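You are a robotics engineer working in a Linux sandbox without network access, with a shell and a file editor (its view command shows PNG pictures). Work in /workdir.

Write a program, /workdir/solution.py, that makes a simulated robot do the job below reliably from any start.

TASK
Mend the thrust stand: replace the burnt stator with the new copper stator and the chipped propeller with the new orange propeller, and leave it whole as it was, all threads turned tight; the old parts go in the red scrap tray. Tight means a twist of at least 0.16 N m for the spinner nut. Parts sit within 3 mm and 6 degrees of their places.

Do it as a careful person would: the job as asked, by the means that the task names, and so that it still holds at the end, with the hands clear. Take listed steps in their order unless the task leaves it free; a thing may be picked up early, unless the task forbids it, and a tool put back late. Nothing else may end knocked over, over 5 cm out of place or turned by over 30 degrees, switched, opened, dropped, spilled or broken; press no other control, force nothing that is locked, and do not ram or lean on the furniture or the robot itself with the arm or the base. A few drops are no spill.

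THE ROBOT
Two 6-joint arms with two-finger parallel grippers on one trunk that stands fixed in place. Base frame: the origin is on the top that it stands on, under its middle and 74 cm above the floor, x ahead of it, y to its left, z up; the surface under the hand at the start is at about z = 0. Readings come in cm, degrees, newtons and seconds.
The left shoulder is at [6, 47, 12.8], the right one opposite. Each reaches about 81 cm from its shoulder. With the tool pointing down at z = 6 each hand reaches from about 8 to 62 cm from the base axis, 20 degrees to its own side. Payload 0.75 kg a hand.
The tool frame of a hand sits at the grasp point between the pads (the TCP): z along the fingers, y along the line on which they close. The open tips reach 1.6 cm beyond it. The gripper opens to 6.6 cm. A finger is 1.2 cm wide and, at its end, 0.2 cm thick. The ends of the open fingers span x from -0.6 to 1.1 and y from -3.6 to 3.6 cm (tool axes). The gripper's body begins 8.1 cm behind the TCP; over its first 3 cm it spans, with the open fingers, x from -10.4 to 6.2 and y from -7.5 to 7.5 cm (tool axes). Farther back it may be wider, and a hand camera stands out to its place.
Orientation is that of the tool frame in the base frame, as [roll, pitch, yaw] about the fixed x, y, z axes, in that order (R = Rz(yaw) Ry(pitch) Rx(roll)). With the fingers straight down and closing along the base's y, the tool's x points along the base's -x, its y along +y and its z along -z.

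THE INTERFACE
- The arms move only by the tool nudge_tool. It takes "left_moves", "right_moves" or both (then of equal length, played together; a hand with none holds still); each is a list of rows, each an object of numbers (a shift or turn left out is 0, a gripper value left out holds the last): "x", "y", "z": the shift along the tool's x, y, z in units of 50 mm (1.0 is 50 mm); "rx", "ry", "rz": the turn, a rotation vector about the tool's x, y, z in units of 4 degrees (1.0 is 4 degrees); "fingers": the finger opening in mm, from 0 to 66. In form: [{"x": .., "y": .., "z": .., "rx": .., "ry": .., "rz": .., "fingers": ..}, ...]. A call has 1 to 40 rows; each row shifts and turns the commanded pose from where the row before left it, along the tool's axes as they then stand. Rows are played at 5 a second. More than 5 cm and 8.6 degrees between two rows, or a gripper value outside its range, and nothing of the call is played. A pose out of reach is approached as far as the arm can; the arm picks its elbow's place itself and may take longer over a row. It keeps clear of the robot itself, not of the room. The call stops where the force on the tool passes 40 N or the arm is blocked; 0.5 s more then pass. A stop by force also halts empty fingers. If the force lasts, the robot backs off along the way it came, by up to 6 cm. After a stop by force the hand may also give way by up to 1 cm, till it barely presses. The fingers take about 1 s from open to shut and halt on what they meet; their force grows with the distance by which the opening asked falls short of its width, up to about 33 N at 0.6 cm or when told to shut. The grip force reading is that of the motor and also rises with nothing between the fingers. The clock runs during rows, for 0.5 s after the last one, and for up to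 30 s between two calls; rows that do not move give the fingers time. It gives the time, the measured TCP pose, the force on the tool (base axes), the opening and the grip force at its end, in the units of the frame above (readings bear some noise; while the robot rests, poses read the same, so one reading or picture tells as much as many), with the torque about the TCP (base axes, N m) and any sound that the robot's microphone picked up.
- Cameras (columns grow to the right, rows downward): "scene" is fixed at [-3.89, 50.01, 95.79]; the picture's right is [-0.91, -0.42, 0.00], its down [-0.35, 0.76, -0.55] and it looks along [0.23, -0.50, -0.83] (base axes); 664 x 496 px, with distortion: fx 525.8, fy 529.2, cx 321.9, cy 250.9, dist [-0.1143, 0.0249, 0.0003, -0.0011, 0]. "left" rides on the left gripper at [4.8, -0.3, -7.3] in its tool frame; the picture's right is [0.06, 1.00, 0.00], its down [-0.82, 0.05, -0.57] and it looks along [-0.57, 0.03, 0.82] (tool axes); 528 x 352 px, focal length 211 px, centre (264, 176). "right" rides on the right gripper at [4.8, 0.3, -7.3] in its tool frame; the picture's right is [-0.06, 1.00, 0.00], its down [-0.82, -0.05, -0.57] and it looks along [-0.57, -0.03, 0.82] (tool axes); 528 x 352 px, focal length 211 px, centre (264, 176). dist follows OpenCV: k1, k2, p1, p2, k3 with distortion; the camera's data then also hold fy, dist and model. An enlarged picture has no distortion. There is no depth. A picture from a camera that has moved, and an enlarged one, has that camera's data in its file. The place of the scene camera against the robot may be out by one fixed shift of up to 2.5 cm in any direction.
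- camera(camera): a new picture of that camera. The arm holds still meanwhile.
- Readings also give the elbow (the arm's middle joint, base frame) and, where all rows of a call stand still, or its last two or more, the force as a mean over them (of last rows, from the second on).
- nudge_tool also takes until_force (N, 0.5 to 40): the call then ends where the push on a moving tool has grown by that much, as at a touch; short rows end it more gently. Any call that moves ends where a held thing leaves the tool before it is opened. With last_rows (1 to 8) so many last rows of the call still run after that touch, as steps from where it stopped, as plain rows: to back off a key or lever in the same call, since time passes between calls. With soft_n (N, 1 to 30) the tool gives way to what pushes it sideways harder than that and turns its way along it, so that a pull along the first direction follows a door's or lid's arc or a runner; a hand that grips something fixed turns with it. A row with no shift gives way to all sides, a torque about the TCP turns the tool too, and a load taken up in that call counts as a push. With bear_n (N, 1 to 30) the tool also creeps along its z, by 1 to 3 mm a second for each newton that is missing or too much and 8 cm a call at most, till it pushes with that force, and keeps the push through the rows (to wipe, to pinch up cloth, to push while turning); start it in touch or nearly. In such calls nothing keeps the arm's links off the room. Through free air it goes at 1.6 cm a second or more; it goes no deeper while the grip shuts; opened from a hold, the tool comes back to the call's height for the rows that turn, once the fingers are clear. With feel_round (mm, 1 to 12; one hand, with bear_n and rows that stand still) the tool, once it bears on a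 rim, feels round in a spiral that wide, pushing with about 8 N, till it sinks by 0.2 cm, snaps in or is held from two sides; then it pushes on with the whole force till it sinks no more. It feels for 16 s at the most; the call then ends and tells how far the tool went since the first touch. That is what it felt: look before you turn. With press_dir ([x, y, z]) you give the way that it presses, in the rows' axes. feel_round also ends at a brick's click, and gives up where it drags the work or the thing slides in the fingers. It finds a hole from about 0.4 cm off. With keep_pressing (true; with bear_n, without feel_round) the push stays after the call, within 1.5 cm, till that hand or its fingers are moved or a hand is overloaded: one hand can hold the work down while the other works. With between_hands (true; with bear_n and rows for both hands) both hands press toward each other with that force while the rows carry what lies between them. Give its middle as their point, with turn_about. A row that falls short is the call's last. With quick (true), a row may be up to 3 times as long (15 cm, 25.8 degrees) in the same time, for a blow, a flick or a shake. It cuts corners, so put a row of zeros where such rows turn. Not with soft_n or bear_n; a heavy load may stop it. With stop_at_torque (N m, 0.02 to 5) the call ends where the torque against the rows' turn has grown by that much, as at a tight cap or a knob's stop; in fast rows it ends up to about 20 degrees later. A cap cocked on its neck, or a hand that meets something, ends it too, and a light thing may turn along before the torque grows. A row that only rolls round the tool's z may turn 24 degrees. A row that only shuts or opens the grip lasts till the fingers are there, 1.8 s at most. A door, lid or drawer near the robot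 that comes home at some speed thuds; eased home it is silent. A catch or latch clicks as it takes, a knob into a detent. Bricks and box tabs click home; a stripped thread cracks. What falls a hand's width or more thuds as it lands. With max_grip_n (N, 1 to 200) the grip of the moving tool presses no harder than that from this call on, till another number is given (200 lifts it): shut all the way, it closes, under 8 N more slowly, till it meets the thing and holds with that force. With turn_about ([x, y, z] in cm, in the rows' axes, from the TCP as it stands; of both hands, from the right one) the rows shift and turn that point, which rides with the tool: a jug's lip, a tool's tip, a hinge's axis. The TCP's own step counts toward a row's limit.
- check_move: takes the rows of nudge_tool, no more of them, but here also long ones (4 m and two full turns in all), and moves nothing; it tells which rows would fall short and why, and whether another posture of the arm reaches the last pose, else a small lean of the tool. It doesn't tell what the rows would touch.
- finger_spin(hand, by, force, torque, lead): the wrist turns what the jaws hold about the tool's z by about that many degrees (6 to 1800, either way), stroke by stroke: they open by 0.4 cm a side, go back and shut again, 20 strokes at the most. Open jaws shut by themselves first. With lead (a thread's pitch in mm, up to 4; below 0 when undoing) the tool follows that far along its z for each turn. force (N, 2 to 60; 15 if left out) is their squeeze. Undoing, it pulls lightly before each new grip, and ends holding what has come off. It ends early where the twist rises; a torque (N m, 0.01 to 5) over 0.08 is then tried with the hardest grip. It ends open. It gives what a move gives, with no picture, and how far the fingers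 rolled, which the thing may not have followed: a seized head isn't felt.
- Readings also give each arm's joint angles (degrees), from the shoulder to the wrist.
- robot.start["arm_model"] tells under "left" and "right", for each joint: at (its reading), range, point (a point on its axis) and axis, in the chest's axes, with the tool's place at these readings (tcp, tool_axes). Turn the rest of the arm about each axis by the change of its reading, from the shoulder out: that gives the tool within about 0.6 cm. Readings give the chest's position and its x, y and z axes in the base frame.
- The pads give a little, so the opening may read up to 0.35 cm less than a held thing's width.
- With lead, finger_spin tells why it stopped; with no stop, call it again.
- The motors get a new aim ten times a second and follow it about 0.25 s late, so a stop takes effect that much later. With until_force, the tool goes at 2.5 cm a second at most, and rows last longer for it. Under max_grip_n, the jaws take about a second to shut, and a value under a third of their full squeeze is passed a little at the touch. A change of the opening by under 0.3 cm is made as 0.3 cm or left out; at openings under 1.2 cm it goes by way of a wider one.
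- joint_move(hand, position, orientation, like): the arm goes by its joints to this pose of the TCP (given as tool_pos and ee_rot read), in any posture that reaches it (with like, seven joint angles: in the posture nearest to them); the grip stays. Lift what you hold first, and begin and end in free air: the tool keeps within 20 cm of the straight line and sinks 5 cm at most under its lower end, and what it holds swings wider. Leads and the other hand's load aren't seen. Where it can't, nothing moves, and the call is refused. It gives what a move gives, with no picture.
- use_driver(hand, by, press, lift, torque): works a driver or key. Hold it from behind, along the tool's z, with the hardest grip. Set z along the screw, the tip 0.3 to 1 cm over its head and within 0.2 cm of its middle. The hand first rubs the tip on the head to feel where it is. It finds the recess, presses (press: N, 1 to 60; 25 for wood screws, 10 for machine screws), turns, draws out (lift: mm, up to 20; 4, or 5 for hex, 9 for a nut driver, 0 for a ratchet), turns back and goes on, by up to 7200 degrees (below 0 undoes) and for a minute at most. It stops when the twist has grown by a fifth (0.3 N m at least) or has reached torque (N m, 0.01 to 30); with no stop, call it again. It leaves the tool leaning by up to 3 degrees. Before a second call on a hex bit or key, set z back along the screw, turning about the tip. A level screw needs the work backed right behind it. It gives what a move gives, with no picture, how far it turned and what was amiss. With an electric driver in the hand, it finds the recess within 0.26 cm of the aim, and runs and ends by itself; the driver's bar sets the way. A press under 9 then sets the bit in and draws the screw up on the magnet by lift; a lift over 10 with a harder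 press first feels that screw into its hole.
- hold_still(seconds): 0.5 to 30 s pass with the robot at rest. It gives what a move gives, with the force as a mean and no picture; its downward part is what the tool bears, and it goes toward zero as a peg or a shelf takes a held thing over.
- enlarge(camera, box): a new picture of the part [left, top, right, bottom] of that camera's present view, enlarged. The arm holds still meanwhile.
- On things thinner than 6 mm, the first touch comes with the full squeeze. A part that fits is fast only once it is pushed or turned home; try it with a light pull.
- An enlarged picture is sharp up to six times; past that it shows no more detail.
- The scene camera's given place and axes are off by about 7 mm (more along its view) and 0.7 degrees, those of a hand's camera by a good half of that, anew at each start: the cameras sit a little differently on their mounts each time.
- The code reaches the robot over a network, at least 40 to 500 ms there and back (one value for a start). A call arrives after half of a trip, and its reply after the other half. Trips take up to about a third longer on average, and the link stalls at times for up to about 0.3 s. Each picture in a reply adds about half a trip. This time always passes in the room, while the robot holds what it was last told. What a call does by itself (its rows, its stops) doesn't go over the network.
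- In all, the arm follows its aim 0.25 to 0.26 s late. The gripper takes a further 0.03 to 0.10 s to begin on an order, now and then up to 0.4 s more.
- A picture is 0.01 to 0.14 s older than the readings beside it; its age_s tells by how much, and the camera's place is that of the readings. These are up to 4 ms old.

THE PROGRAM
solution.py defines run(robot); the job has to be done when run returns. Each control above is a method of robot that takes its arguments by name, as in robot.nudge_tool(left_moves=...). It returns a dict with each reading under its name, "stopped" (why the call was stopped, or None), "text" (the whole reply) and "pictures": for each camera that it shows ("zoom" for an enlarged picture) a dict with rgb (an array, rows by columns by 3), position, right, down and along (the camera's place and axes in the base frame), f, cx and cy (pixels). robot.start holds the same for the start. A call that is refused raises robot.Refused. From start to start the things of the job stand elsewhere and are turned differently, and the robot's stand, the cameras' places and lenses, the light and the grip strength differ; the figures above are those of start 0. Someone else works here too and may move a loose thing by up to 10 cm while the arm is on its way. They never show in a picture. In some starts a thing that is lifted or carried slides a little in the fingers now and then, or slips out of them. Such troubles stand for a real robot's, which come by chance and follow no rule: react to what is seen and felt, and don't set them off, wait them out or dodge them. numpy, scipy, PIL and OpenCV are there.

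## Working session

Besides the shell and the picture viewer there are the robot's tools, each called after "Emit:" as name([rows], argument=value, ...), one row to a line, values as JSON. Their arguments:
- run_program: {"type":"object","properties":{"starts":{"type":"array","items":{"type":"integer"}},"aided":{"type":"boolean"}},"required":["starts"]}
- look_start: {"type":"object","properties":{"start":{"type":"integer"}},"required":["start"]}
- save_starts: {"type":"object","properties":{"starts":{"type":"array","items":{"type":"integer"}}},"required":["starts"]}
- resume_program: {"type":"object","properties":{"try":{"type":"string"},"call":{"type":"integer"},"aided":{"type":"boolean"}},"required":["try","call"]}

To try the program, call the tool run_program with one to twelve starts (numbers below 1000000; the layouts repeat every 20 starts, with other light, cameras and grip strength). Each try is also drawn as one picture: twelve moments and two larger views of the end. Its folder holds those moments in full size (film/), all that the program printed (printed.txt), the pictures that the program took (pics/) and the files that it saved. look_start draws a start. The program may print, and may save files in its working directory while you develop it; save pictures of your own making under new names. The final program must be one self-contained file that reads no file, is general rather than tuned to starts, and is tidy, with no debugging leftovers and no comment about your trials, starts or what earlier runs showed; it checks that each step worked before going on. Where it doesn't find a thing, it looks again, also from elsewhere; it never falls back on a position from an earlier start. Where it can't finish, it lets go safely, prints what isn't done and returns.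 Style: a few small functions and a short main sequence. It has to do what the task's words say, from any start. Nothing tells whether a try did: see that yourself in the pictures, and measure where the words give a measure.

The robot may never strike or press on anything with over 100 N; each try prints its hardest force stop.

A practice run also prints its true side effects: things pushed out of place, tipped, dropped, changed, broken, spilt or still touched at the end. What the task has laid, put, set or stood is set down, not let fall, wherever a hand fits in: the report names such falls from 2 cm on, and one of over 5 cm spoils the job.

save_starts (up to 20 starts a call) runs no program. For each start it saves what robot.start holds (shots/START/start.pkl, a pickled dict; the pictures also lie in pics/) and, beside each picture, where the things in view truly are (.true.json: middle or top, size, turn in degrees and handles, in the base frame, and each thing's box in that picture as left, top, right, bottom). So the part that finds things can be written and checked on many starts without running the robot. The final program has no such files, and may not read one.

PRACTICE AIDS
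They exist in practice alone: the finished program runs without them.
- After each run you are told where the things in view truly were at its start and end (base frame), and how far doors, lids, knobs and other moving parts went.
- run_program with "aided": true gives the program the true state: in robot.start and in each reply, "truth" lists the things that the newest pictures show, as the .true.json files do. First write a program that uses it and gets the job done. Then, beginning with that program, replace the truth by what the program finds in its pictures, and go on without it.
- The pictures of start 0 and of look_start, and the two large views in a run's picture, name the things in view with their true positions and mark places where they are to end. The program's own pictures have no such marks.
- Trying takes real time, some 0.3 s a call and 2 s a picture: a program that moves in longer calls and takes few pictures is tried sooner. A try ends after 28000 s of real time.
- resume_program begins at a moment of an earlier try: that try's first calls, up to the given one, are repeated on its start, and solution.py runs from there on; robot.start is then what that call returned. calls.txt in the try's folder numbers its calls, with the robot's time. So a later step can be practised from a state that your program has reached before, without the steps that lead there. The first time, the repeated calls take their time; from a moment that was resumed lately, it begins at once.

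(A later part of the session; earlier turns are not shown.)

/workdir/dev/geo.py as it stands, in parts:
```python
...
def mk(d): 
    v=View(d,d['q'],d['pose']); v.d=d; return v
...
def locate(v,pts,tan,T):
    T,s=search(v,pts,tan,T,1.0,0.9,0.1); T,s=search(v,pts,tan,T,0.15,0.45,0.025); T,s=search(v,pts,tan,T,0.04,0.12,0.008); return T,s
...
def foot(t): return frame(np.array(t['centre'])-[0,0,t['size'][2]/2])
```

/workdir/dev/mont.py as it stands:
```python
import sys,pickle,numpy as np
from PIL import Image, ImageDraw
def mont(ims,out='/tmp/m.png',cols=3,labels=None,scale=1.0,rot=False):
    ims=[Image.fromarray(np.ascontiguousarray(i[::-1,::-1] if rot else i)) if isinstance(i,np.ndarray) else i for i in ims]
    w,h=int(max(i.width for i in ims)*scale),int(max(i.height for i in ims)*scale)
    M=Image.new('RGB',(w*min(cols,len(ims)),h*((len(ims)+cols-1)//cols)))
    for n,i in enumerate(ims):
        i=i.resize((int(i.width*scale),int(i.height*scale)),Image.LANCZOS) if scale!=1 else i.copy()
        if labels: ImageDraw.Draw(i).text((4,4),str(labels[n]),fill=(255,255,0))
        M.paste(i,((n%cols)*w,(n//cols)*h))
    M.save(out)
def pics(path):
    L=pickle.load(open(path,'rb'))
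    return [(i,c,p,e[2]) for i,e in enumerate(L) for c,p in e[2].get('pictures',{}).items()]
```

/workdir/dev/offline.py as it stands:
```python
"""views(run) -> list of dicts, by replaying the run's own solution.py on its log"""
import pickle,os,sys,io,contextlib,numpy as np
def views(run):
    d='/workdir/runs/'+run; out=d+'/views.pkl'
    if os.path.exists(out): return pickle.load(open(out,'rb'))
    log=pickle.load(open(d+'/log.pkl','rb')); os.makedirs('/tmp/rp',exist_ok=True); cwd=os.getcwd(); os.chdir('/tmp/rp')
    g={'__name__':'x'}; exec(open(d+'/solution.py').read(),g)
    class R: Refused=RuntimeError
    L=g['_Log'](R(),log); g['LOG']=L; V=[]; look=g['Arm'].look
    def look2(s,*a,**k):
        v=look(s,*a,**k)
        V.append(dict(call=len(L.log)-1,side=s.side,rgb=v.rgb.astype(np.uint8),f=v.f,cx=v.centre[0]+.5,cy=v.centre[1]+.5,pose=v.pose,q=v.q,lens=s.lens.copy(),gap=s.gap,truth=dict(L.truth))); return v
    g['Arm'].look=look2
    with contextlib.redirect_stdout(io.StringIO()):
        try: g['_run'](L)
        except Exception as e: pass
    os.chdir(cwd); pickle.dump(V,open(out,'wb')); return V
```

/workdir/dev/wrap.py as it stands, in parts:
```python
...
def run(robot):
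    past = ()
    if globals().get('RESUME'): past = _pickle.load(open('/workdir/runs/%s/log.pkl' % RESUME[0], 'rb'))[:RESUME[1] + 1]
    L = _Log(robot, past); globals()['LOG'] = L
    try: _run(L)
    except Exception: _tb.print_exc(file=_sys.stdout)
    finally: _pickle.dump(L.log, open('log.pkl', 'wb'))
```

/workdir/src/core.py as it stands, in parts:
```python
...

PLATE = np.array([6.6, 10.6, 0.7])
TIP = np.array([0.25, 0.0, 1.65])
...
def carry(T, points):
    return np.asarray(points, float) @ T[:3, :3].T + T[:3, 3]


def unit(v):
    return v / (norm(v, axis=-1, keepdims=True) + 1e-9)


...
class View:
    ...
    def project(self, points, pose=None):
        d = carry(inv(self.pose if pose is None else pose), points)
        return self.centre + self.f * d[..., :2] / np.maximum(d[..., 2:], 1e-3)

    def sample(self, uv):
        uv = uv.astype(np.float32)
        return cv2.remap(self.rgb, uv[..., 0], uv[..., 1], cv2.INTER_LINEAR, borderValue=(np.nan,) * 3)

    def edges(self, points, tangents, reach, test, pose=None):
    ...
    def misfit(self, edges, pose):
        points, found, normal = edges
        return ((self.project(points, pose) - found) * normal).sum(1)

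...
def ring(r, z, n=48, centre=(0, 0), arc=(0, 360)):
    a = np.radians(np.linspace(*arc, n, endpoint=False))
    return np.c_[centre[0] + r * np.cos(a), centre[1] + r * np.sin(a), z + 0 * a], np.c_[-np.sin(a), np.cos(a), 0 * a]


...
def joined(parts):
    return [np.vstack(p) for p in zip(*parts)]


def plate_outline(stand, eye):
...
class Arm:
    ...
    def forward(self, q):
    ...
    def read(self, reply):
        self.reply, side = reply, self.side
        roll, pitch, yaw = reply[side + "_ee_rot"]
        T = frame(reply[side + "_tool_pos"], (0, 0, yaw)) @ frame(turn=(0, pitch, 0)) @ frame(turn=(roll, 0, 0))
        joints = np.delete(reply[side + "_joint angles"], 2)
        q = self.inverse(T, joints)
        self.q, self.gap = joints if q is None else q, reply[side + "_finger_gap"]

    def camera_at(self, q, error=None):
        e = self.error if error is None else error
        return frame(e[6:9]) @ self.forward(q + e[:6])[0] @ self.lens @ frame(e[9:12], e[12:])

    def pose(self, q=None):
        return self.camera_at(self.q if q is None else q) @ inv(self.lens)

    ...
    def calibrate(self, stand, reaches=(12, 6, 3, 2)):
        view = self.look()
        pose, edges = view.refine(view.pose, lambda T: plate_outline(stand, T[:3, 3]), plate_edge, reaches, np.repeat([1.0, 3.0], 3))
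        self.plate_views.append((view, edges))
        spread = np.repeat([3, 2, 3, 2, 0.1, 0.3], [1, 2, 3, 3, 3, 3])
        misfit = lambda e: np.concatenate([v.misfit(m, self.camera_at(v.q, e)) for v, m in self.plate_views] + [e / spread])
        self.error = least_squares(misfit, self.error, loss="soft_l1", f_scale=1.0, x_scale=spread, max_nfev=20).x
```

View /tmp/m.png

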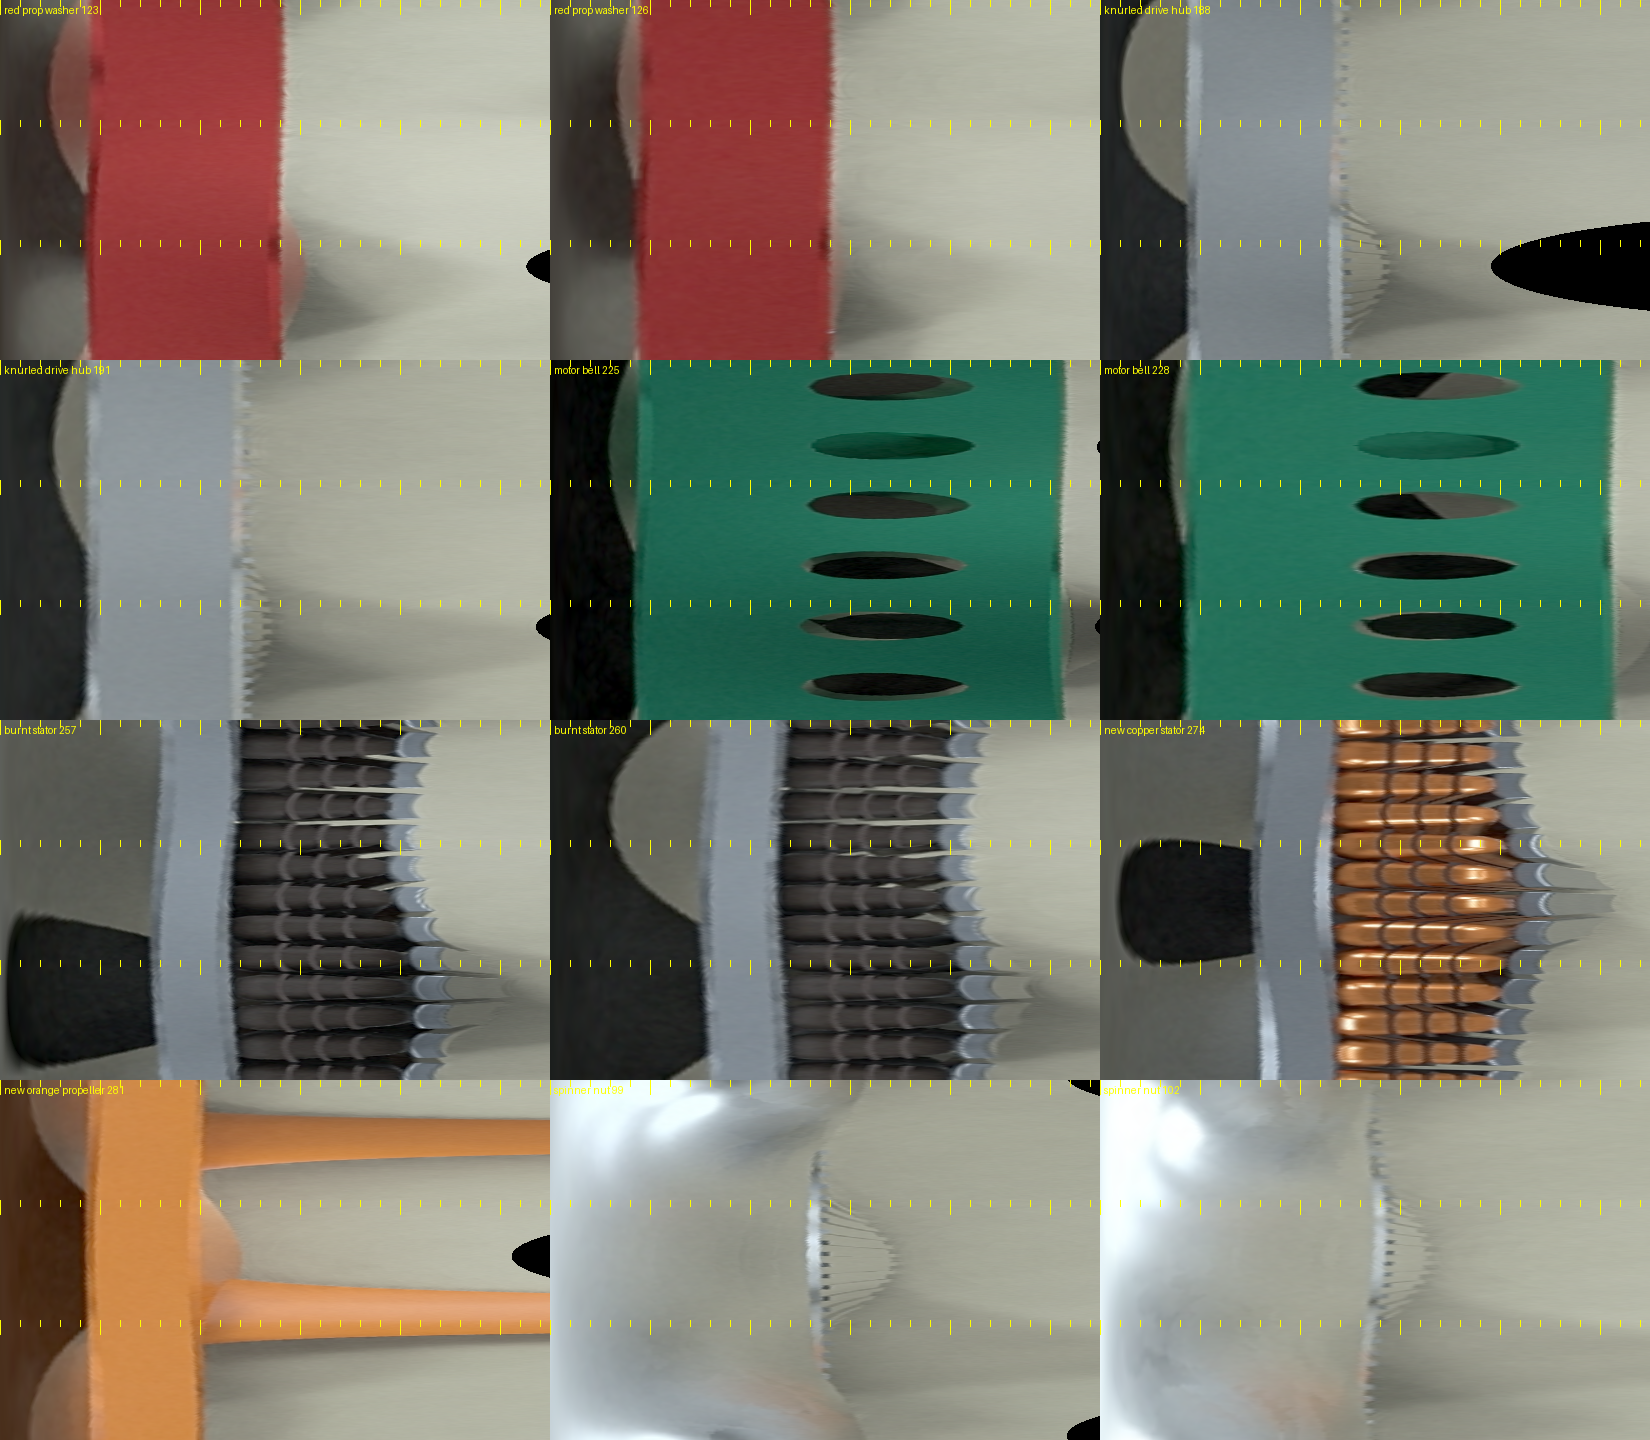

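```bash
cd /workdir && cat >> dev/geo.py <<'E'
def holes(n=6,R=1.7,r=.4,z=3.3,a0=0): return [ring(r,z,12,(R*np.cos(a),R*np.sin(a))) for a in np.radians(a0+np.arange(n)*60)]
MOD={'red prop washer':[ring(1.4,.64,64),ring(.44,.64,32)],'knurled drive hub':[ring(1.2,1.14,64),ring(.44,1.14,32)],'motor bell':[ring(2.6,3.24,96),ring(.44,3.24,24)],
'burnt stator':[ring(1.1,2.34,64),ring(.75,2.34,48)],'new copper stator':[ring(1.1,2.34,64),ring(.75,2.34,48)],'new orange propeller':[ring(1.0,1.04,64),ring(.44,1.04,32)],'chipped propeller':[ring(1.0,1.04,64),ring(.44,1.04,32)]}
E
cat > /tmp/b.py <<'E'
exec(open('/workdir/dev/geo.py').read())
out={}
for run in ('009_start0','009_start5','009_start10'):
    obs=[]
    for d in views(run):
        v=mk(d)
        if v.f<300 or d['call']<20: continue
        for n,m in MOD.items():
            if n not in d['truth']: continue
            T0=foot(d['truth'][n]); uv=v.project(carry(T0,[0,0,m[0][0][0,2]]))
            if not(100<uv[0]<428 and 80<uv[1]<272) or carry(inv(v.pose),T0[:3,3])[2]<3: continue
            S=np.array([30,-8]); 
            above=[k for k,t in d['truth'].items() if k!=n and norm(np.subtract(t['centre'][:2],T0[:2,3]))<1 and 0<t['centre'][2]-d['truth'][n]['centre'][2]<3.2]
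            if above: continue
            pts,tan=joined(m); T,s=locate(v,pts,tan,T0)
            if s<0.5: continue
            top=[0,0,m[0][0][0,2]]
            obs.append(dict(call=d['call'],name=n,q=d['q'],lens=d['lens'],cam=carry(inv(v.pose),carry(T,top)),true=carry(T0,top),s=s))
            if run=='009_start0': print(d['call'],n[-8:],T[:3,3]-T0[:3,3],'%.2f'%s,'%.1f'%norm(T[:3,3]-v.pose[:3,3]))
    out[run]=obs
pickle.dump(out,open('/tmp/obs.pkl','wb'))
E
python3 /tmp/b.py
```

```text
89 p washer [ 0.12  -0.271  0.071] 0.79 16.8
90 p washer [ 0.136 -0.27   0.094] 0.77 16.8
109 p washer [-0.198 -0.34   0.21 ] 0.81 14.5
111 p washer [-0.262 -0.336  0.159] 0.81 10.7
114 p washer [-0.194 -0.266  0.158] 0.91 10.6
114 ropeller [-0.158 -0.141 -0.337] 0.51 17.7
118 p washer [-0.369 -0.386  0.178] 0.89 10.6
120 p washer [-0.418 -0.386  0.111] 0.89 10.6
123 p washer [-0.376 -0.355  0.069] 0.94 15.5
126 p washer [-0.109 -0.227 -0.051] 0.95 29.1
131 ropeller [-0.182 -0.381  0.306] 0.62 15.5
134 ropeller [-0.284 -0.286  0.003] 0.51 11.0
137 ropeller [-0.132 -0.371  0.248] 0.71 10.7
145 ropeller [-0.245 -0.176  0.362] 0.72 10.8
147 ropeller [-0.259 -0.252  0.384] 0.71 10.7
150 ropeller [-0.193 -0.183  0.311] 0.82 15.6
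153 ropeller [0.008 0.016 0.053] 0.79 28.3
161 rive hub [-0.223 -0.326  0.141] 0.60 16.9
171 rive hub [-0.298 -0.316  0.09 ] 0.62 11.2
174 rive hub [-0.132 -0.185 -0.206] 0.87 11.4
183 rive hub [-0.516 -0.24  -0.338] 0.80 11.3
185 rive hub [-0.586 -0.19  -0.365] 0.78 11.3
188 rive hub [-0.446 -0.226 -0.573] 0.84 16.3
191 rive hub [-0.19  -0.182 -1.454] 0.86 30.7
196 tor bell [-0.15  -0.308  0.166] 0.84 19.9
206 tor bell [-0.305 -0.356  0.136] 0.76 11.9
209 tor bell [-0.188 -0.28   0.162] 0.89 11.9
220 tor bell [-0.543 -0.385  0.025] 0.91 11.8
222 tor bell [-0.609 -0.258 -0.067] 0.88 11.9
225 tor bell [-0.431 -0.415 -0.095] 0.95 17.1
228 tor bell [-0.203 -0.423 -0.148] 0.97 30.5
235 t stator [-0.138 -0.342  0.411] 0.78 19.8
245 t stator [-0.266 -0.432  0.314] 0.69 11.3
248 t stator [-0.157 -0.37   0.181] 0.93 11.4
252 t stator [-0.568 -0.336  0.003] 0.95 11.4
254 t stator [-0.56  -0.321 -0.065] 0.97 11.4
257 t stator [-0.482 -0.356 -0.07 ] 0.95 16.4
260 t stator [-0.236 -0.352 -0.269] 0.95 30.3
271 r stator [-0.043  0.009 -0.325] 0.94 30.3
274 r stator [-0.282 -0.018  0.118] 0.94 15.8
278 ropeller [-0.054 -0.194 -0.885] 0.89 30.6
281 ropeller [-0.403 -0.129 -0.025] 0.90 15.8
```

```bash
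cd /workdir && cat > /tmp/c.py <<'E'
exec(open('/workdir/dev/geo.py').read())
O=pickle.load(open('/tmp/obs.pkl','rb'))
class R: pass
for run,obs in O.items():
    r=R(); r.start=pickle.load(open('/workdir/runs/%s/log.pkl'%run,'rb'))[0][2]; A=Arm(r,'right'); A.lens=obs[0]['lens']
    obs=[o for o in obs if o['s']>0.6]
    names=sorted({o['name'][-6:] for o in obs})
    def torque(q):
        T,J=A.forward(q); c=T[:3,:3]@np.array([-1.0,0,-12]); 
        return J[2]*57.3+J[3:].T@np.cross(c,[0,0,1.])
    for o in obs: o['tau']=torque(o['q'])
    def res(x,mode,show=False):
        out=[]
        for o in obs:
            e=x[:15].copy()
            if mode>=1: e[:6]+=x[15:21]*o['tau']/np.array([1,40,30,5,5,1])
            p=carry(inv(A.camera_at(o['q'],e)),o['true']); m=o['cam']*(1+x[21+names.index(o['name'][-6:])])
            ray=unit(m); d=p-m; dz=d@ray; lat=d-dz*ray
            out.append(np.r_[lat[:2]/0.04,dz/(0.008*norm(m))])
            if show: print(o['call'],o['name'][-6:],lat[:2].round(2),round(dz,2),end=' | ')
        return np.r_[np.ravel(out),x[:15]/np.repeat([3,2,3,2,0.3,0.4],[1,2,3,3,3,3]),x[15:21]/2,x[21:]/0.03]
    for mode in (0,1):
        f=least_squares(res,np.zeros(21+len(names)),args=(mode,),loss='soft_l1'); rr=f.fun[:3*len(obs)].reshape(-1,3)
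        print(run,mode,'lat rms',(rr[:,:2].std(0)*0.04),'depth%',rr[:,2].std()*0.8,'\n  ',f.x[:15].round(2),f.x[15:21].round(2),dict(zip(names,f.x[21:].round(3).tolist())))
    if run=='009_start0': res(f.x,1,True); print()
E
python3 /tmp/c.py
```

```text
009_start0 0 lat rms [0.049 0.033] depth% 1.3188818699948701 
   [ 0.47  0.51  0.02 -0.93 -2.75 -0.32 -0.93  0.01  0.07 -0.04  0.13  0.04 -0.01  0.06  0.05] [ 0.  0. -0.  0.  0. -0.] {'peller': -0.003, 'r bell': -0.013, 'stator': -0.012, 've hub': -0.049, 'washer': -0.006}
009_start0 1 lat rms [0.046 0.029] depth% 1.215321699235214 
   [ 0.47 -0.37  0.25 -0.95 -2.93  0.29 -0.94  0.01 -0.1  -0.08  0.19 -0.    0.13  0.13  0.11] [-0.   -0.51  0.01  0.17  0.19 -0.06] {'peller': -0.006, 'r bell': -0.012, 'stator': -0.011, 've hub': -0.047, 'washer': -0.005}
89 washer [-0.   -0.02] -0.09 | 90 washer [-0.   -0.01] -0.07 | 109 washer [0.   0.02] 0.03 | 111 washer [-0.    0.01] -0.05 | 114 washer [ 0.04 -0.03] -0.08 | 118 washer [ 0.03 -0.07] 0.11 | 120 washer [-0.   -0.03] 0.03 | 123 washer [-0.04 -0.02] 0.06 | 126 washer [ 0.01 -0.  ] 0.06 | 131 peller [0.01 0.02] 0.14 | 137 peller [0.12 0.01] 0.05 | 145 peller [-0.06 -0.08] 0.0 | 147 peller [-0.07 -0.01] 0.05 | 150 peller [-0.07 -0.02] 0.01 | 153 peller [0.01 0.02] -0.2 | 161 ve hub [-0.05  0.03] 0.63 | 171 ve hub [-0.04  0.02] 0.29 | 174 ve hub [0.11 0.05] -0.01 | 183 ve hub [0.   0.02] -0.04 | 185 ve hub [-0.06  0.  ] -0.1 | 188 ve hub [-0.01 -0.01] -0.03 | 191 ve hub [-0.01 -0.02] -0.19 | 196 r bell [0.01 0.01] 0.11 | 206 r bell [-0.02  0.04] -0.02 | 209 r bell [ 0.06 -0.02] -0.02 | 220 r bell [0.04 0.01] 0.02 | 222 r bell [-0.01 -0.04] -0.13 | 225 r bell [0.09 0.05] -0.01 | 228 r bell [0.09 0.02] 0.12 | 235 stator [ 0.   -0.01] 0.35 | 245 stator [0.01 0.01] 0.16 | 248 stator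 [0.1  0.04] 0.04 | 252 stator [-0.03 -0.01] -0.11 | 254 stator [-0.01  0.01] -0.18 | 257 stator [-0.02 -0.02] -0.1 | 260 stator [ 0.   -0.04] -0.12 | 271 stator [-0.02 -0.02] -0.1 | 274 stator [-0.01 -0.02] 0.15 | 278 peller [-0.01  0.02] -0.83 | 281 peller [0.   0.04] -0.07 | 
009_start5 0 lat rms [0.034 0.02 ] depth% 1.2799723957126066 
   [-0.29  0.5  -0.17  0.91  2.99 -4.2   0.96 -0.31  0.09  0.15  0.13 -0.04  0.22  0.05 -0.04] [-0. -0. -0.  0. -0.  0.] {'peller': -0.008, 'r bell': -0.005, 'stator': -0.001, 've hub': -0.033, 'washer': -0.011}
009_start5 1 lat rms [0.032 0.021] depth% 1.27072354070628 
   [-0.32  0.57 -0.39  0.96  2.85 -3.16  0.97 -0.32  0.08  0.16  0.17 -0.06  0.29  0.03 -0.05] [ 0.    0.09 -0.32  0.14 -0.02 -0.01] {'peller': -0.009, 'r bell': -0.006, 'stator': -0.003, 've hub': -0.035, 'washer': -0.013}
009_start10 0 lat rms [0.045 0.029] depth% 1.4741079502031738 
   [ 0.59  0.37  0.19 -2.02  0.53  3.47  0.26  0.23  0.21 -0.06  0.06  0.13 -0.23 -0.04  0.03] [-0.  0.  0. -0.  0.  0.] {'peller': -0.004, 'r bell': -0.005, 'stator': -0.007, 've hub': -0.043, 'washer': -0.003}
009_start10 1 lat rms [0.039 0.028] depth% 1.382019810281254 
   [ 0.59 -0.57  0.39 -2.13  0.3   3.68  0.26  0.24  0.04 -0.09  0.13  0.06  0.21 -0.02  0.05] [-0.   -0.51 -0.15  1.37  1.3  -0.02] {'peller': -0.006, 'r bell': -0.006, 'stator': -0.007, 've hub': -0.043, 'washer': -0.003}
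```

```bash
cd /workdir && cat >> /tmp/c.py <<'E'
    f=least_squares(res,np.zeros(21+len(names)),args=(0,),loss='soft_l1'); A.error=f.x[:15]
    V=views(run)
    for d in V: d['pose']=A.camera_at(d['q'])
    pickle.dump(V,open('/tmp/good_%s.pkl'%run,'wb'))
    S=np.array([30,-8,0.])
    for d in V:
        if d['call']>20 or d['f']>300: continue
        v=mk(d); e=v.edges(*plate_outline(S,v.pose[:3,3]),4,plate_edge); m=v.misfit(e,v.pose); P=e[0]-S
        print('view',d['call'],v.pose[:3,3]-S,end=' ')
        for nm,k in (('+x',P[:,0]>6.59),('-x',P[:,0]<-6.59),('+y',P[:,1]>10.59),('-y',P[:,1]<-10.59)):
            if k.sum()>3: print(nm,'z%.1f'%P[k,2].mean(),'%.2f'%np.median(m[k]),end='; ')
        print()
E
python3 /tmp/c.py | grep view
```

```text
view 6 [-7.497 -5.046 32.342] +x z0.7 0.68; -x z0.0 0.60; +y z0.7 0.49; -y z0.7 0.50; 
view 8 [-5.537  0.007 31.735] +x z0.7 0.77; -x z0.7 0.39; +y z0.7 0.94; -y z0.7 0.21; 
view 10 [ -4.929 -14.439  31.431] +x z0.7 0.13; -x z0.7 1.05; +y z0.7 -0.28; -y z0.0 1.38; 
view 12 [-17.023  -5.828  26.977] +x z0.7 0.22; -x z0.0 1.34; +y z0.7 0.50; -y z0.7 0.31; 
view 14 [-2.755 -1.066 31.175] +x z0.7 0.80; -x z0.7 0.03; -y z0.7 0.24; 
view 16 [ 0.465 -6.578 30.12 ] +x z0.7 0.83; -x z0.7 0.41; +y z0.7 -0.45; 
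view 18 [-6.55   0.301 28.963] +x z0.7 0.53; -x z0.7 0.56; +y z0.7 0.93; -y z0.7 0.11; 
view 6 [-5.707 -6.026 33.139] +x z0.7 0.23; -x z0.7 1.92; +y z0.7 0.57; -y z0.7 0.34; 
view 8 [-5.406  0.311 31.185] +x z0.7 0.87; -x z0.7 0.12; +y z0.7 1.43; -y z0.7 -0.48; 
view 10 [ -5.731 -14.164  30.735] +x z0.7 -0.80; -x z0.7 2.32; +y z0.7 -0.15; -y z0.0 0.74; 
view 12 [-16.767  -5.052  26.712] +x z0.7 0.87; -x z0.0 1.46; +y z0.7 0.06; -y z0.7 -0.05; 
view 14 [-2.27  -0.984 30.904] +x z0.7 0.58; -x z0.7 -0.19; -y z0.7 1.19; 
view 16 [-0.126 -5.952 29.994] +x z0.7 0.15; -x z0.7 1.10; +y z0.7 -0.17; 
view 18 [-6.231  0.858 28.201] +x z0.7 0.20; -x z0.7 0.47; +y z0.7 0.75; -y z0.7 0.47; 
view 6 [-6.119 -5.287 32.904] +x z0.7 -0.83; -x z0.7 1.52; +y z0.7 -0.22; -y z0.7 0.78; 
view 8 [-5.395  0.401 32.092] +x z0.7 1.01; -x z0.7 -0.08; +y z0.7 1.98; -y z0.7 -0.61; 
view 10 [ -5.762 -14.172  31.185] +x z0.7 -1.97; -x z0.7 2.24; -y z0.0 -0.49; 
view 12 [-17.005  -5.358  27.357] +x z0.7 0.94; -x z0.0 0.58; +y z0.7 0.18; -y z0.7 -0.50; 
view 14 [-2.246 -0.943 30.769] +x z0.7 -0.55; -x z0.7 0.11; -y z0.7 -1.31; 
view 16 [ 0.075 -6.42  30.345] +x z0.7 -0.59; -x z0.7 1.18; +y z0.7 1.58; 
view 18 [-6.299  0.77  29.222] +x z0.7 -1.01; -x z0.7 -0.17; +y z0.7 0.87; -y z0.7 1.02; 
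```

```bash
cd /workdir && cat > /tmp/d.py <<'E'
exec(open('/workdir/dev/geo.py').read())
O=pickle.load(open('/tmp/obs.pkl','rb'))
class R: pass
S=np.array([30,-8,0.])
for run,obs in O.items():
    r=R(); r.start=pickle.load(open('/workdir/runs/%s/log.pkl'%run,'rb'))[0][2]; A=Arm(r,'right'); A.lens=obs[0]['lens']
    obs=[o for o in obs if o['s']>0.6]; names=sorted({o['name'][-6:] for o in obs})
    V=pickle.load(open('/tmp/good_%s.pkl'%run,'rb')); PV=[]
    for d in V:
        if d['call']>20 or d['f']>300: continue
        v=mk(d); PV.append((v,v.edges(*plate_outline(S,v.pose[:3,3]),4,plate_edge)))
    def res(x):
        out=[]; e=x[:15]
        for o in obs:
            p=carry(inv(A.camera_at(o['q'],e)),o['true']); m=o['cam']*(1+x[21+names.index(o['name'][-6:])])
            ray=unit(m); d=p-m; dz=d@ray; lat=d-dz*ray
            out.append(np.r_[lat[:2]/0.04,dz/(0.012*norm(m))])
        pl=[]
        for v,(P,f,n) in PV:
            P=(P-S)*(1+x[15:18]/PLATE)+S
            pl.append(v.misfit((P,f+x[18:20],n),A.camera_at(v.q,e))/1.0)
        res.pl=pl
        return np.r_[np.ravel(out),np.concatenate(pl),x[:15]/np.repeat([3,2,3,2,0.3,0.4],[1,2,3,3,3,3]),x[15:21]/1,x[21:]/0.03]
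    f=least_squares(res,np.zeros(21+len(names)),loss='soft_l1'); rr=f.fun[:3*len(obs)].reshape(-1,3); res(f.x)
    print(run,'lat rms',(rr[:,:2].std(0)*0.04),'depth%',rr[:,2].std()*1.2,'\n  ',f.x[:15].round(2),f.x[15:21].round(2),dict(zip(names,f.x[21:].round(3).tolist())))
    for (v,(P,_,_)),m in zip(PV,res.pl):
        P=P-S; print('view',v.d['call'],end=' ')
        for nm,k in (('+x',P[:,0]>6.59),('-x',P[:,0]<-6.59),('+y',P[:,1]>10.59),('-y',P[:,1]<-10.59)):
            if k.sum()>3: print(nm,'z%.1f'%P[k,2].mean(),'%5.2f'%np.median(m[k]),end='; ')
        print()
    A.error=f.x[:15]
    for d in V: d['pose']=A.camera_at(d['q'])
    pickle.dump(V,open('/tmp/good_%s.pkl'%run,'wb'))
E
python3 /tmp/d.py
```

```text
009_start0 lat rms [0.048 0.042] depth% 1.3509886329452458 
   [ 0.56  0.4   0.07 -1.14 -2.74 -0.55 -0.92  0.05 -0.19 -0.06  0.22 -0.1  -0.08  0.16  0.11] [-0.1  -0.11  0.01 -0.02 -0.61 -0.  ] {'peller': -0.007, 'r bell': -0.018, 'stator': -0.016, 've hub': -0.051, 'washer': -0.01}
view 6 +x z0.7  0.30; -x z0.0 -0.17; +y z0.7  0.06; -y z0.7 -0.01; 
view 8 +x z0.7  0.02; -x z0.7 -0.07; +y z0.7  0.10; -y z0.7  0.03; 
view 10 +x z0.7  0.00; -x z0.7  0.25; +y z0.7  0.03; -y z0.0  0.14; 
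view 12 +x z0.7  0.08; -x z0.0  0.07; +y z0.7 -0.09; -y z0.7  0.05; 
view 14 +x z0.7 -0.19; -x z0.7  0.05; -y z0.7 -0.05; 
view 16 +x z0.7  0.11; -x z0.7 -0.11; +y z0.7 -0.30; 
view 18 +x z0.7  0.05; -x z0.7 -0.10; +y z0.7  0.13; -y z0.7 -0.16; 
009_start5 lat rms [0.037 0.026] depth% 1.3003851021194148 
   [-0.19  0.39 -0.06  0.73  3.   -5.46  1.   -0.26 -0.16  0.15  0.24 -0.17  0.2   0.15  0.02] [-0.11 -0.12  0.06  0.03 -0.17  0.  ] {'peller': -0.013, 'r bell': -0.011, 'stator': -0.008, 've hub': -0.037, 'washer': -0.018}
view 6 +x z0.7  0.05; -x z0.7  0.03; +y z0.7  0.07; -y z0.7 -0.20; 
view 8 +x z0.7  0.02; -x z0.7 -0.03; +y z0.7  0.08; -y z0.7 -0.10; 
view 10 +x z0.7  0.06; -x z0.7 -0.02; +y z0.7 -0.00; -y z0.0  0.27; 
view 12 +x z0.7  0.10; -x z0.0  0.01; +y z0.7 -0.22; -y z0.7 -0.04; 
view 14 +x z0.7 -0.03; -x z0.7  0.05; -y z0.7  0.15; 
view 16 +x z0.7  0.01; -x z0.7  0.03; +y z0.7  0.01; 
view 18 +x z0.7  0.15; -x z0.7 -0.16; +y z0.7 -0.07; -y z0.7 -0.18; 
009_start10 lat rms [0.049 0.032] depth% 1.4963988425123684 
   [ 0.7   0.29  0.21 -2.21  0.61  0.64  0.26  0.3  -0.27 -0.09  0.23 -0.25 -0.36  0.04  0.06] [-0.09 -0.1   0.13  0.17 -0.33 -0.  ] {'peller': -0.005, 'r bell': -0.007, 'stator': -0.008, 've hub': -0.043, 'washer': -0.004}
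view 6 +x z0.7 -0.10; -x z0.7 -0.01; +y z0.7 -0.14; -y z0.7  0.02; 
view 8 +x z0.7  0.23; -x z0.7 -0.21; +y z0.7 -0.01; -y z0.7  0.17; 
view 10 +x z0.7  0.04; -x z0.7  0.10; -y z0.0  0.24; 
view 12 +x z0.7  0.15; -x z0.0 -0.01; +y z0.7 -0.06; -y z0.7 -0.19; 
view 14 +x z0.7 -0.28; -x z0.7  0.15; -y z0.7 -0.15; 
view 16 +x z0.7  0.01; -x z0.7  0.12; +y z0.7  0.21; 
view 18 +x z0.7  0.06; -x z0.7 -0.04; +y z0.7  0.11; -y z0.7 -0.13; 
```

```bash
cd /workdir && cat > /tmp/e.py <<'E'
exec(open('/workdir/dev/geo.py').read())
for run in ('009_start0','009_start5','009_start10'):
    V=views(run)
    for a,b in zip(V,V[1:]):
        if a['f']<300 and b['call']==a['call']+1 and b['f']>300:
            w,z=mk(a),mk(b); k=z.f/w.f
            uv=np.stack(np.meshgrid(np.arange(528.),np.arange(352.)),-1); d=np.dstack([(uv-z.centre)/z.f,np.ones((352,528))])
            up=w.sample(w.project(carry(z.pose,d*30))); g1=np.nan_to_num(up).mean(-1).astype(np.float32); g2=cv2.GaussianBlur(z.rgb.mean(-1),(0,0),k*0.6)
            M=np.eye(2,3,dtype=np.float32); cc,M=cv2.findTransformECC(g2,g1,M,cv2.MOTION_AFFINE,(3,100,1e-6))
            print(run,a['call'],((M@[264,176,1])-[264,176])/k,M[0,0],M[1,1],cc)
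O=pickle.load(open('/tmp/obs.pkl','rb'))
class R: pass
S=np.array([30,-8,0.])
for h in (0.6,0.7,0.8):
  PLATE[:]=6.5,10.5,h
  for run,obs in O.items():
    r=R(); r.start=pickle.load(open('/workdir/runs/%s/log.pkl'%run,'rb'))[0][2]; A=Arm(r,'right'); A.lens=obs[0]['lens']
    for i,d in enumerate([d for d in views(run) if d['call']<20 and d['f']<300]):
        A.look=lambda: View(d,d['q'],A.camera_at(d['q'])); A.calibrate(S,(30,20,12,6,3,2) if i==0 else (12,6,3,2))
    E=np.array([carry(A.camera_at(o['q']),o['cam'])-o['true'] for o in obs if o['s']>0.6 and 'hub' not in o['name']])
    print(h,run,A.error.round(2),E.mean(0),E.std(0))
E
python3 /tmp/e.py
```

```text
009_start0 101 [-0.067 -0.369] 0.99257565 1.0408906 0.9669845776023571
009_start0 125 [ 0.013 -0.033] 0.9804865 0.9864638 0.9938907462830077
009_start0 152 [0.078 0.142] 0.9976649 1.033 0.9909511538333922
009_start0 190 [0.058 0.048] 1.0085351 0.9870396 0.9860674150584656
009_start0 227 [-0.015  0.185] 0.9930689 0.99332017 0.9960898313799542
009_start0 259 [0.011 0.14 ] 1.0013779 0.99748194 0.9889292926681409
009_start0 270 [-0.278 -0.093] 1.004787 1.012181 0.979166086339806
009_start0 273 [-0.074  0.033] 1.0023363 1.0026175 0.9860098667249066
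009_start0 277 [0.068 0.184] 0.99032384 1.0220575 0.9827450678757594
009_start0 280 [0.011 0.118] 1.0047494 1.0066668 0.9858562283311455
009_start5 98 [-0.056  0.026] 0.99273634 0.99867237 0.969586762852085
009_start5 129 [ 0.064 -0.029] 0.9863129 0.989488 0.9944653288404455
009_start5 162 [0.046 0.239] 0.9971587 1.0436832 0.991632075795272
009_start5 185 [0.257 0.553] 1.008405 1.0426072 0.9710542969238348
009_start5 213 [-0.043  0.083] 0.99097747 0.9915985 0.9974183189162592
009_start5 237 [0.009 0.102] 1.0024157 0.997324 0.9937196488387307
009_start5 248 [ 0.043 -0.097] 1.0063497 1.0082657 0.9826156940156929
009_start5 251 [ 0.074 -0.054] 1.0024786 1.0058378 0.9855768818484401
009_start5 255 [0.113 0.265] 1.0019529 1.0083791 0.9770853544899487
009_start5 258 [0.069 0.357] 1.0034235 1.0019404 0.9876968752328388
009_start10 95 [0.    0.209] 0.99837255 1.0143445 0.9616625578586107
009_start10 123 [ 0.106 -0.342] 0.99126405 0.9925918 0.9898317349080595
009_start10 150 [0.008 0.227] 0.9993391 1.0123918 0.9912033741115736
009_start10 176 [0.14 0.51] 1.0083895 1.007682 0.9700830906903339
009_start10 200 [0.28  0.146] 0.9969903 0.994095 0.9966830741177996
009_start10 228 [0.054 0.129] 0.9993518 0.993273 0.9928044615789806
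009_start10 239 [ 0.103 -0.413] 1.0031235 1.010149 0.9812121449690543
009_start10 242 [-17.329  20.614] 0.9865579 1.1359118 0.5526141455775802
009_start10 246 [0.098 0.463] 0.99735993 0.99778324 0.9790179581177072
009_start10 249 [ 0.094 -0.04 ] 1.0026294 1.0087097 0.9837813805252293
0.6 009_start0 [ 0.33  0.45  0.08 -1.09 -2.74 -0.73 -1.01  0.13 -0.16 -0.    0.04 -0.02 -0.12  0.09  0.06] [-0.013 -0.025 -0.353] [0.085 0.053 0.209]
0.6 009_start5 [-0.24  0.15  0.32  0.76  2.8  -5.48  1.03 -0.2  -0.15  0.12  0.09 -0.1   0.09  0.23  0.02] [-0.017 -0.043 -0.357] [0.075 0.055 0.208]
0.6 009_start10 [ 0.7  -0.22  0.31 -2.36  0.94  0.6   0.27  0.54 -0.82 -0.07  0.26 -0.27 -0.28  0.03  0.08] [-0.056  0.125 -0.348] [0.075 0.08  0.24 ]
0.7 009_start0 [ 0.33  0.41  0.18 -1.12 -2.88 -0.73 -1.05  0.1  -0.06  0.01  0.05 -0.04 -0.13  0.07  0.03] [-0.048 -0.055 -0.254] [0.096 0.057 0.211]
0.7 009_start5 [-0.26  0.12  0.4   0.74  2.66 -5.5   0.98 -0.24 -0.06  0.14  0.1  -0.12  0.09  0.2   0.01] [-0.052 -0.075 -0.258] [0.083 0.06  0.21 ]
0.7 009_start10 [ 0.71 -0.25  0.42 -2.39  0.79  0.62  0.24  0.52 -0.73 -0.04  0.28 -0.3  -0.27 -0.    0.05] [-0.092  0.1   -0.248] [0.081 0.077 0.241]
0.8 009_start0 [ 0.33  0.37  0.28 -1.14 -3.03 -0.72 -1.09  0.07  0.03  0.02  0.05 -0.07 -0.14  0.06  0.01] [-0.08  -0.089 -0.157] [0.108 0.063 0.213]
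0.8 009_start5 [-0.27  0.08  0.47  0.72  2.55 -5.52  0.93 -0.27  0.01  0.17  0.13 -0.14  0.11  0.15 -0.02] [-0.088 -0.1   -0.159] [0.094 0.066 0.212]
0.8 009_start10 [ 0.71 -0.26  0.52 -2.42  0.66  0.63  0.2   0.5  -0.63 -0.03  0.31 -0.34 -0.27 -0.02  0.02] [-0.127  0.075 -0.147] [0.09  0.076 0.241]
```

```bash
cd /workdir && sed -i 's/PLATE = np.array(\[6.6, 10.6, 0.7\])/PLATE = np.array([6.5, 10.5, 0.7])/' src/core.py && cat > /tmp/f.py <<'E'
exec(open('/workdir/dev/geo.py').read())
ims=[];lab=[]
for run in ('009_start0','009_start5','009_start10'):
    V=[mk(d) for d in pickle.load(open('/tmp/good_%s.pkl'%run,'rb'))]
    for n in ('spinner nut','red prop washer','chipped propeller','knurled drive hub','motor bell','burnt stator'):
        v=[v for v in V if v.f>300 and v.d['truth'][n]['centre'][2]>17.5][0]
        t=v.d['truth'][n]; c=v.project(np.array(t['centre'])); h=int({'motor bell':3.4,'burnt stator':2.8,'spinner nut':2.3}.get(n,1.8)*v.f/10.5)
        im=cv2.getRectSubPix(v.rgb,(2*h,2*h),(float(c[0]),float(c[1]))); im=cv2.resize(im,(440,440),interpolation=cv2.INTER_CUBIC)
        ims.append((255*(np.clip(im,0,255)/255)**0.8).astype(np.uint8)); lab.append('%s %d'%(run,v.d['call']))
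o=[0,6,12,1,7,13,2,8,14,3,9,15]
mont([ims[i] for i in o],labels=[lab[i] for i in o],cols=3)
E
python3 /tmp/f.py
```

```text
(no output)
```

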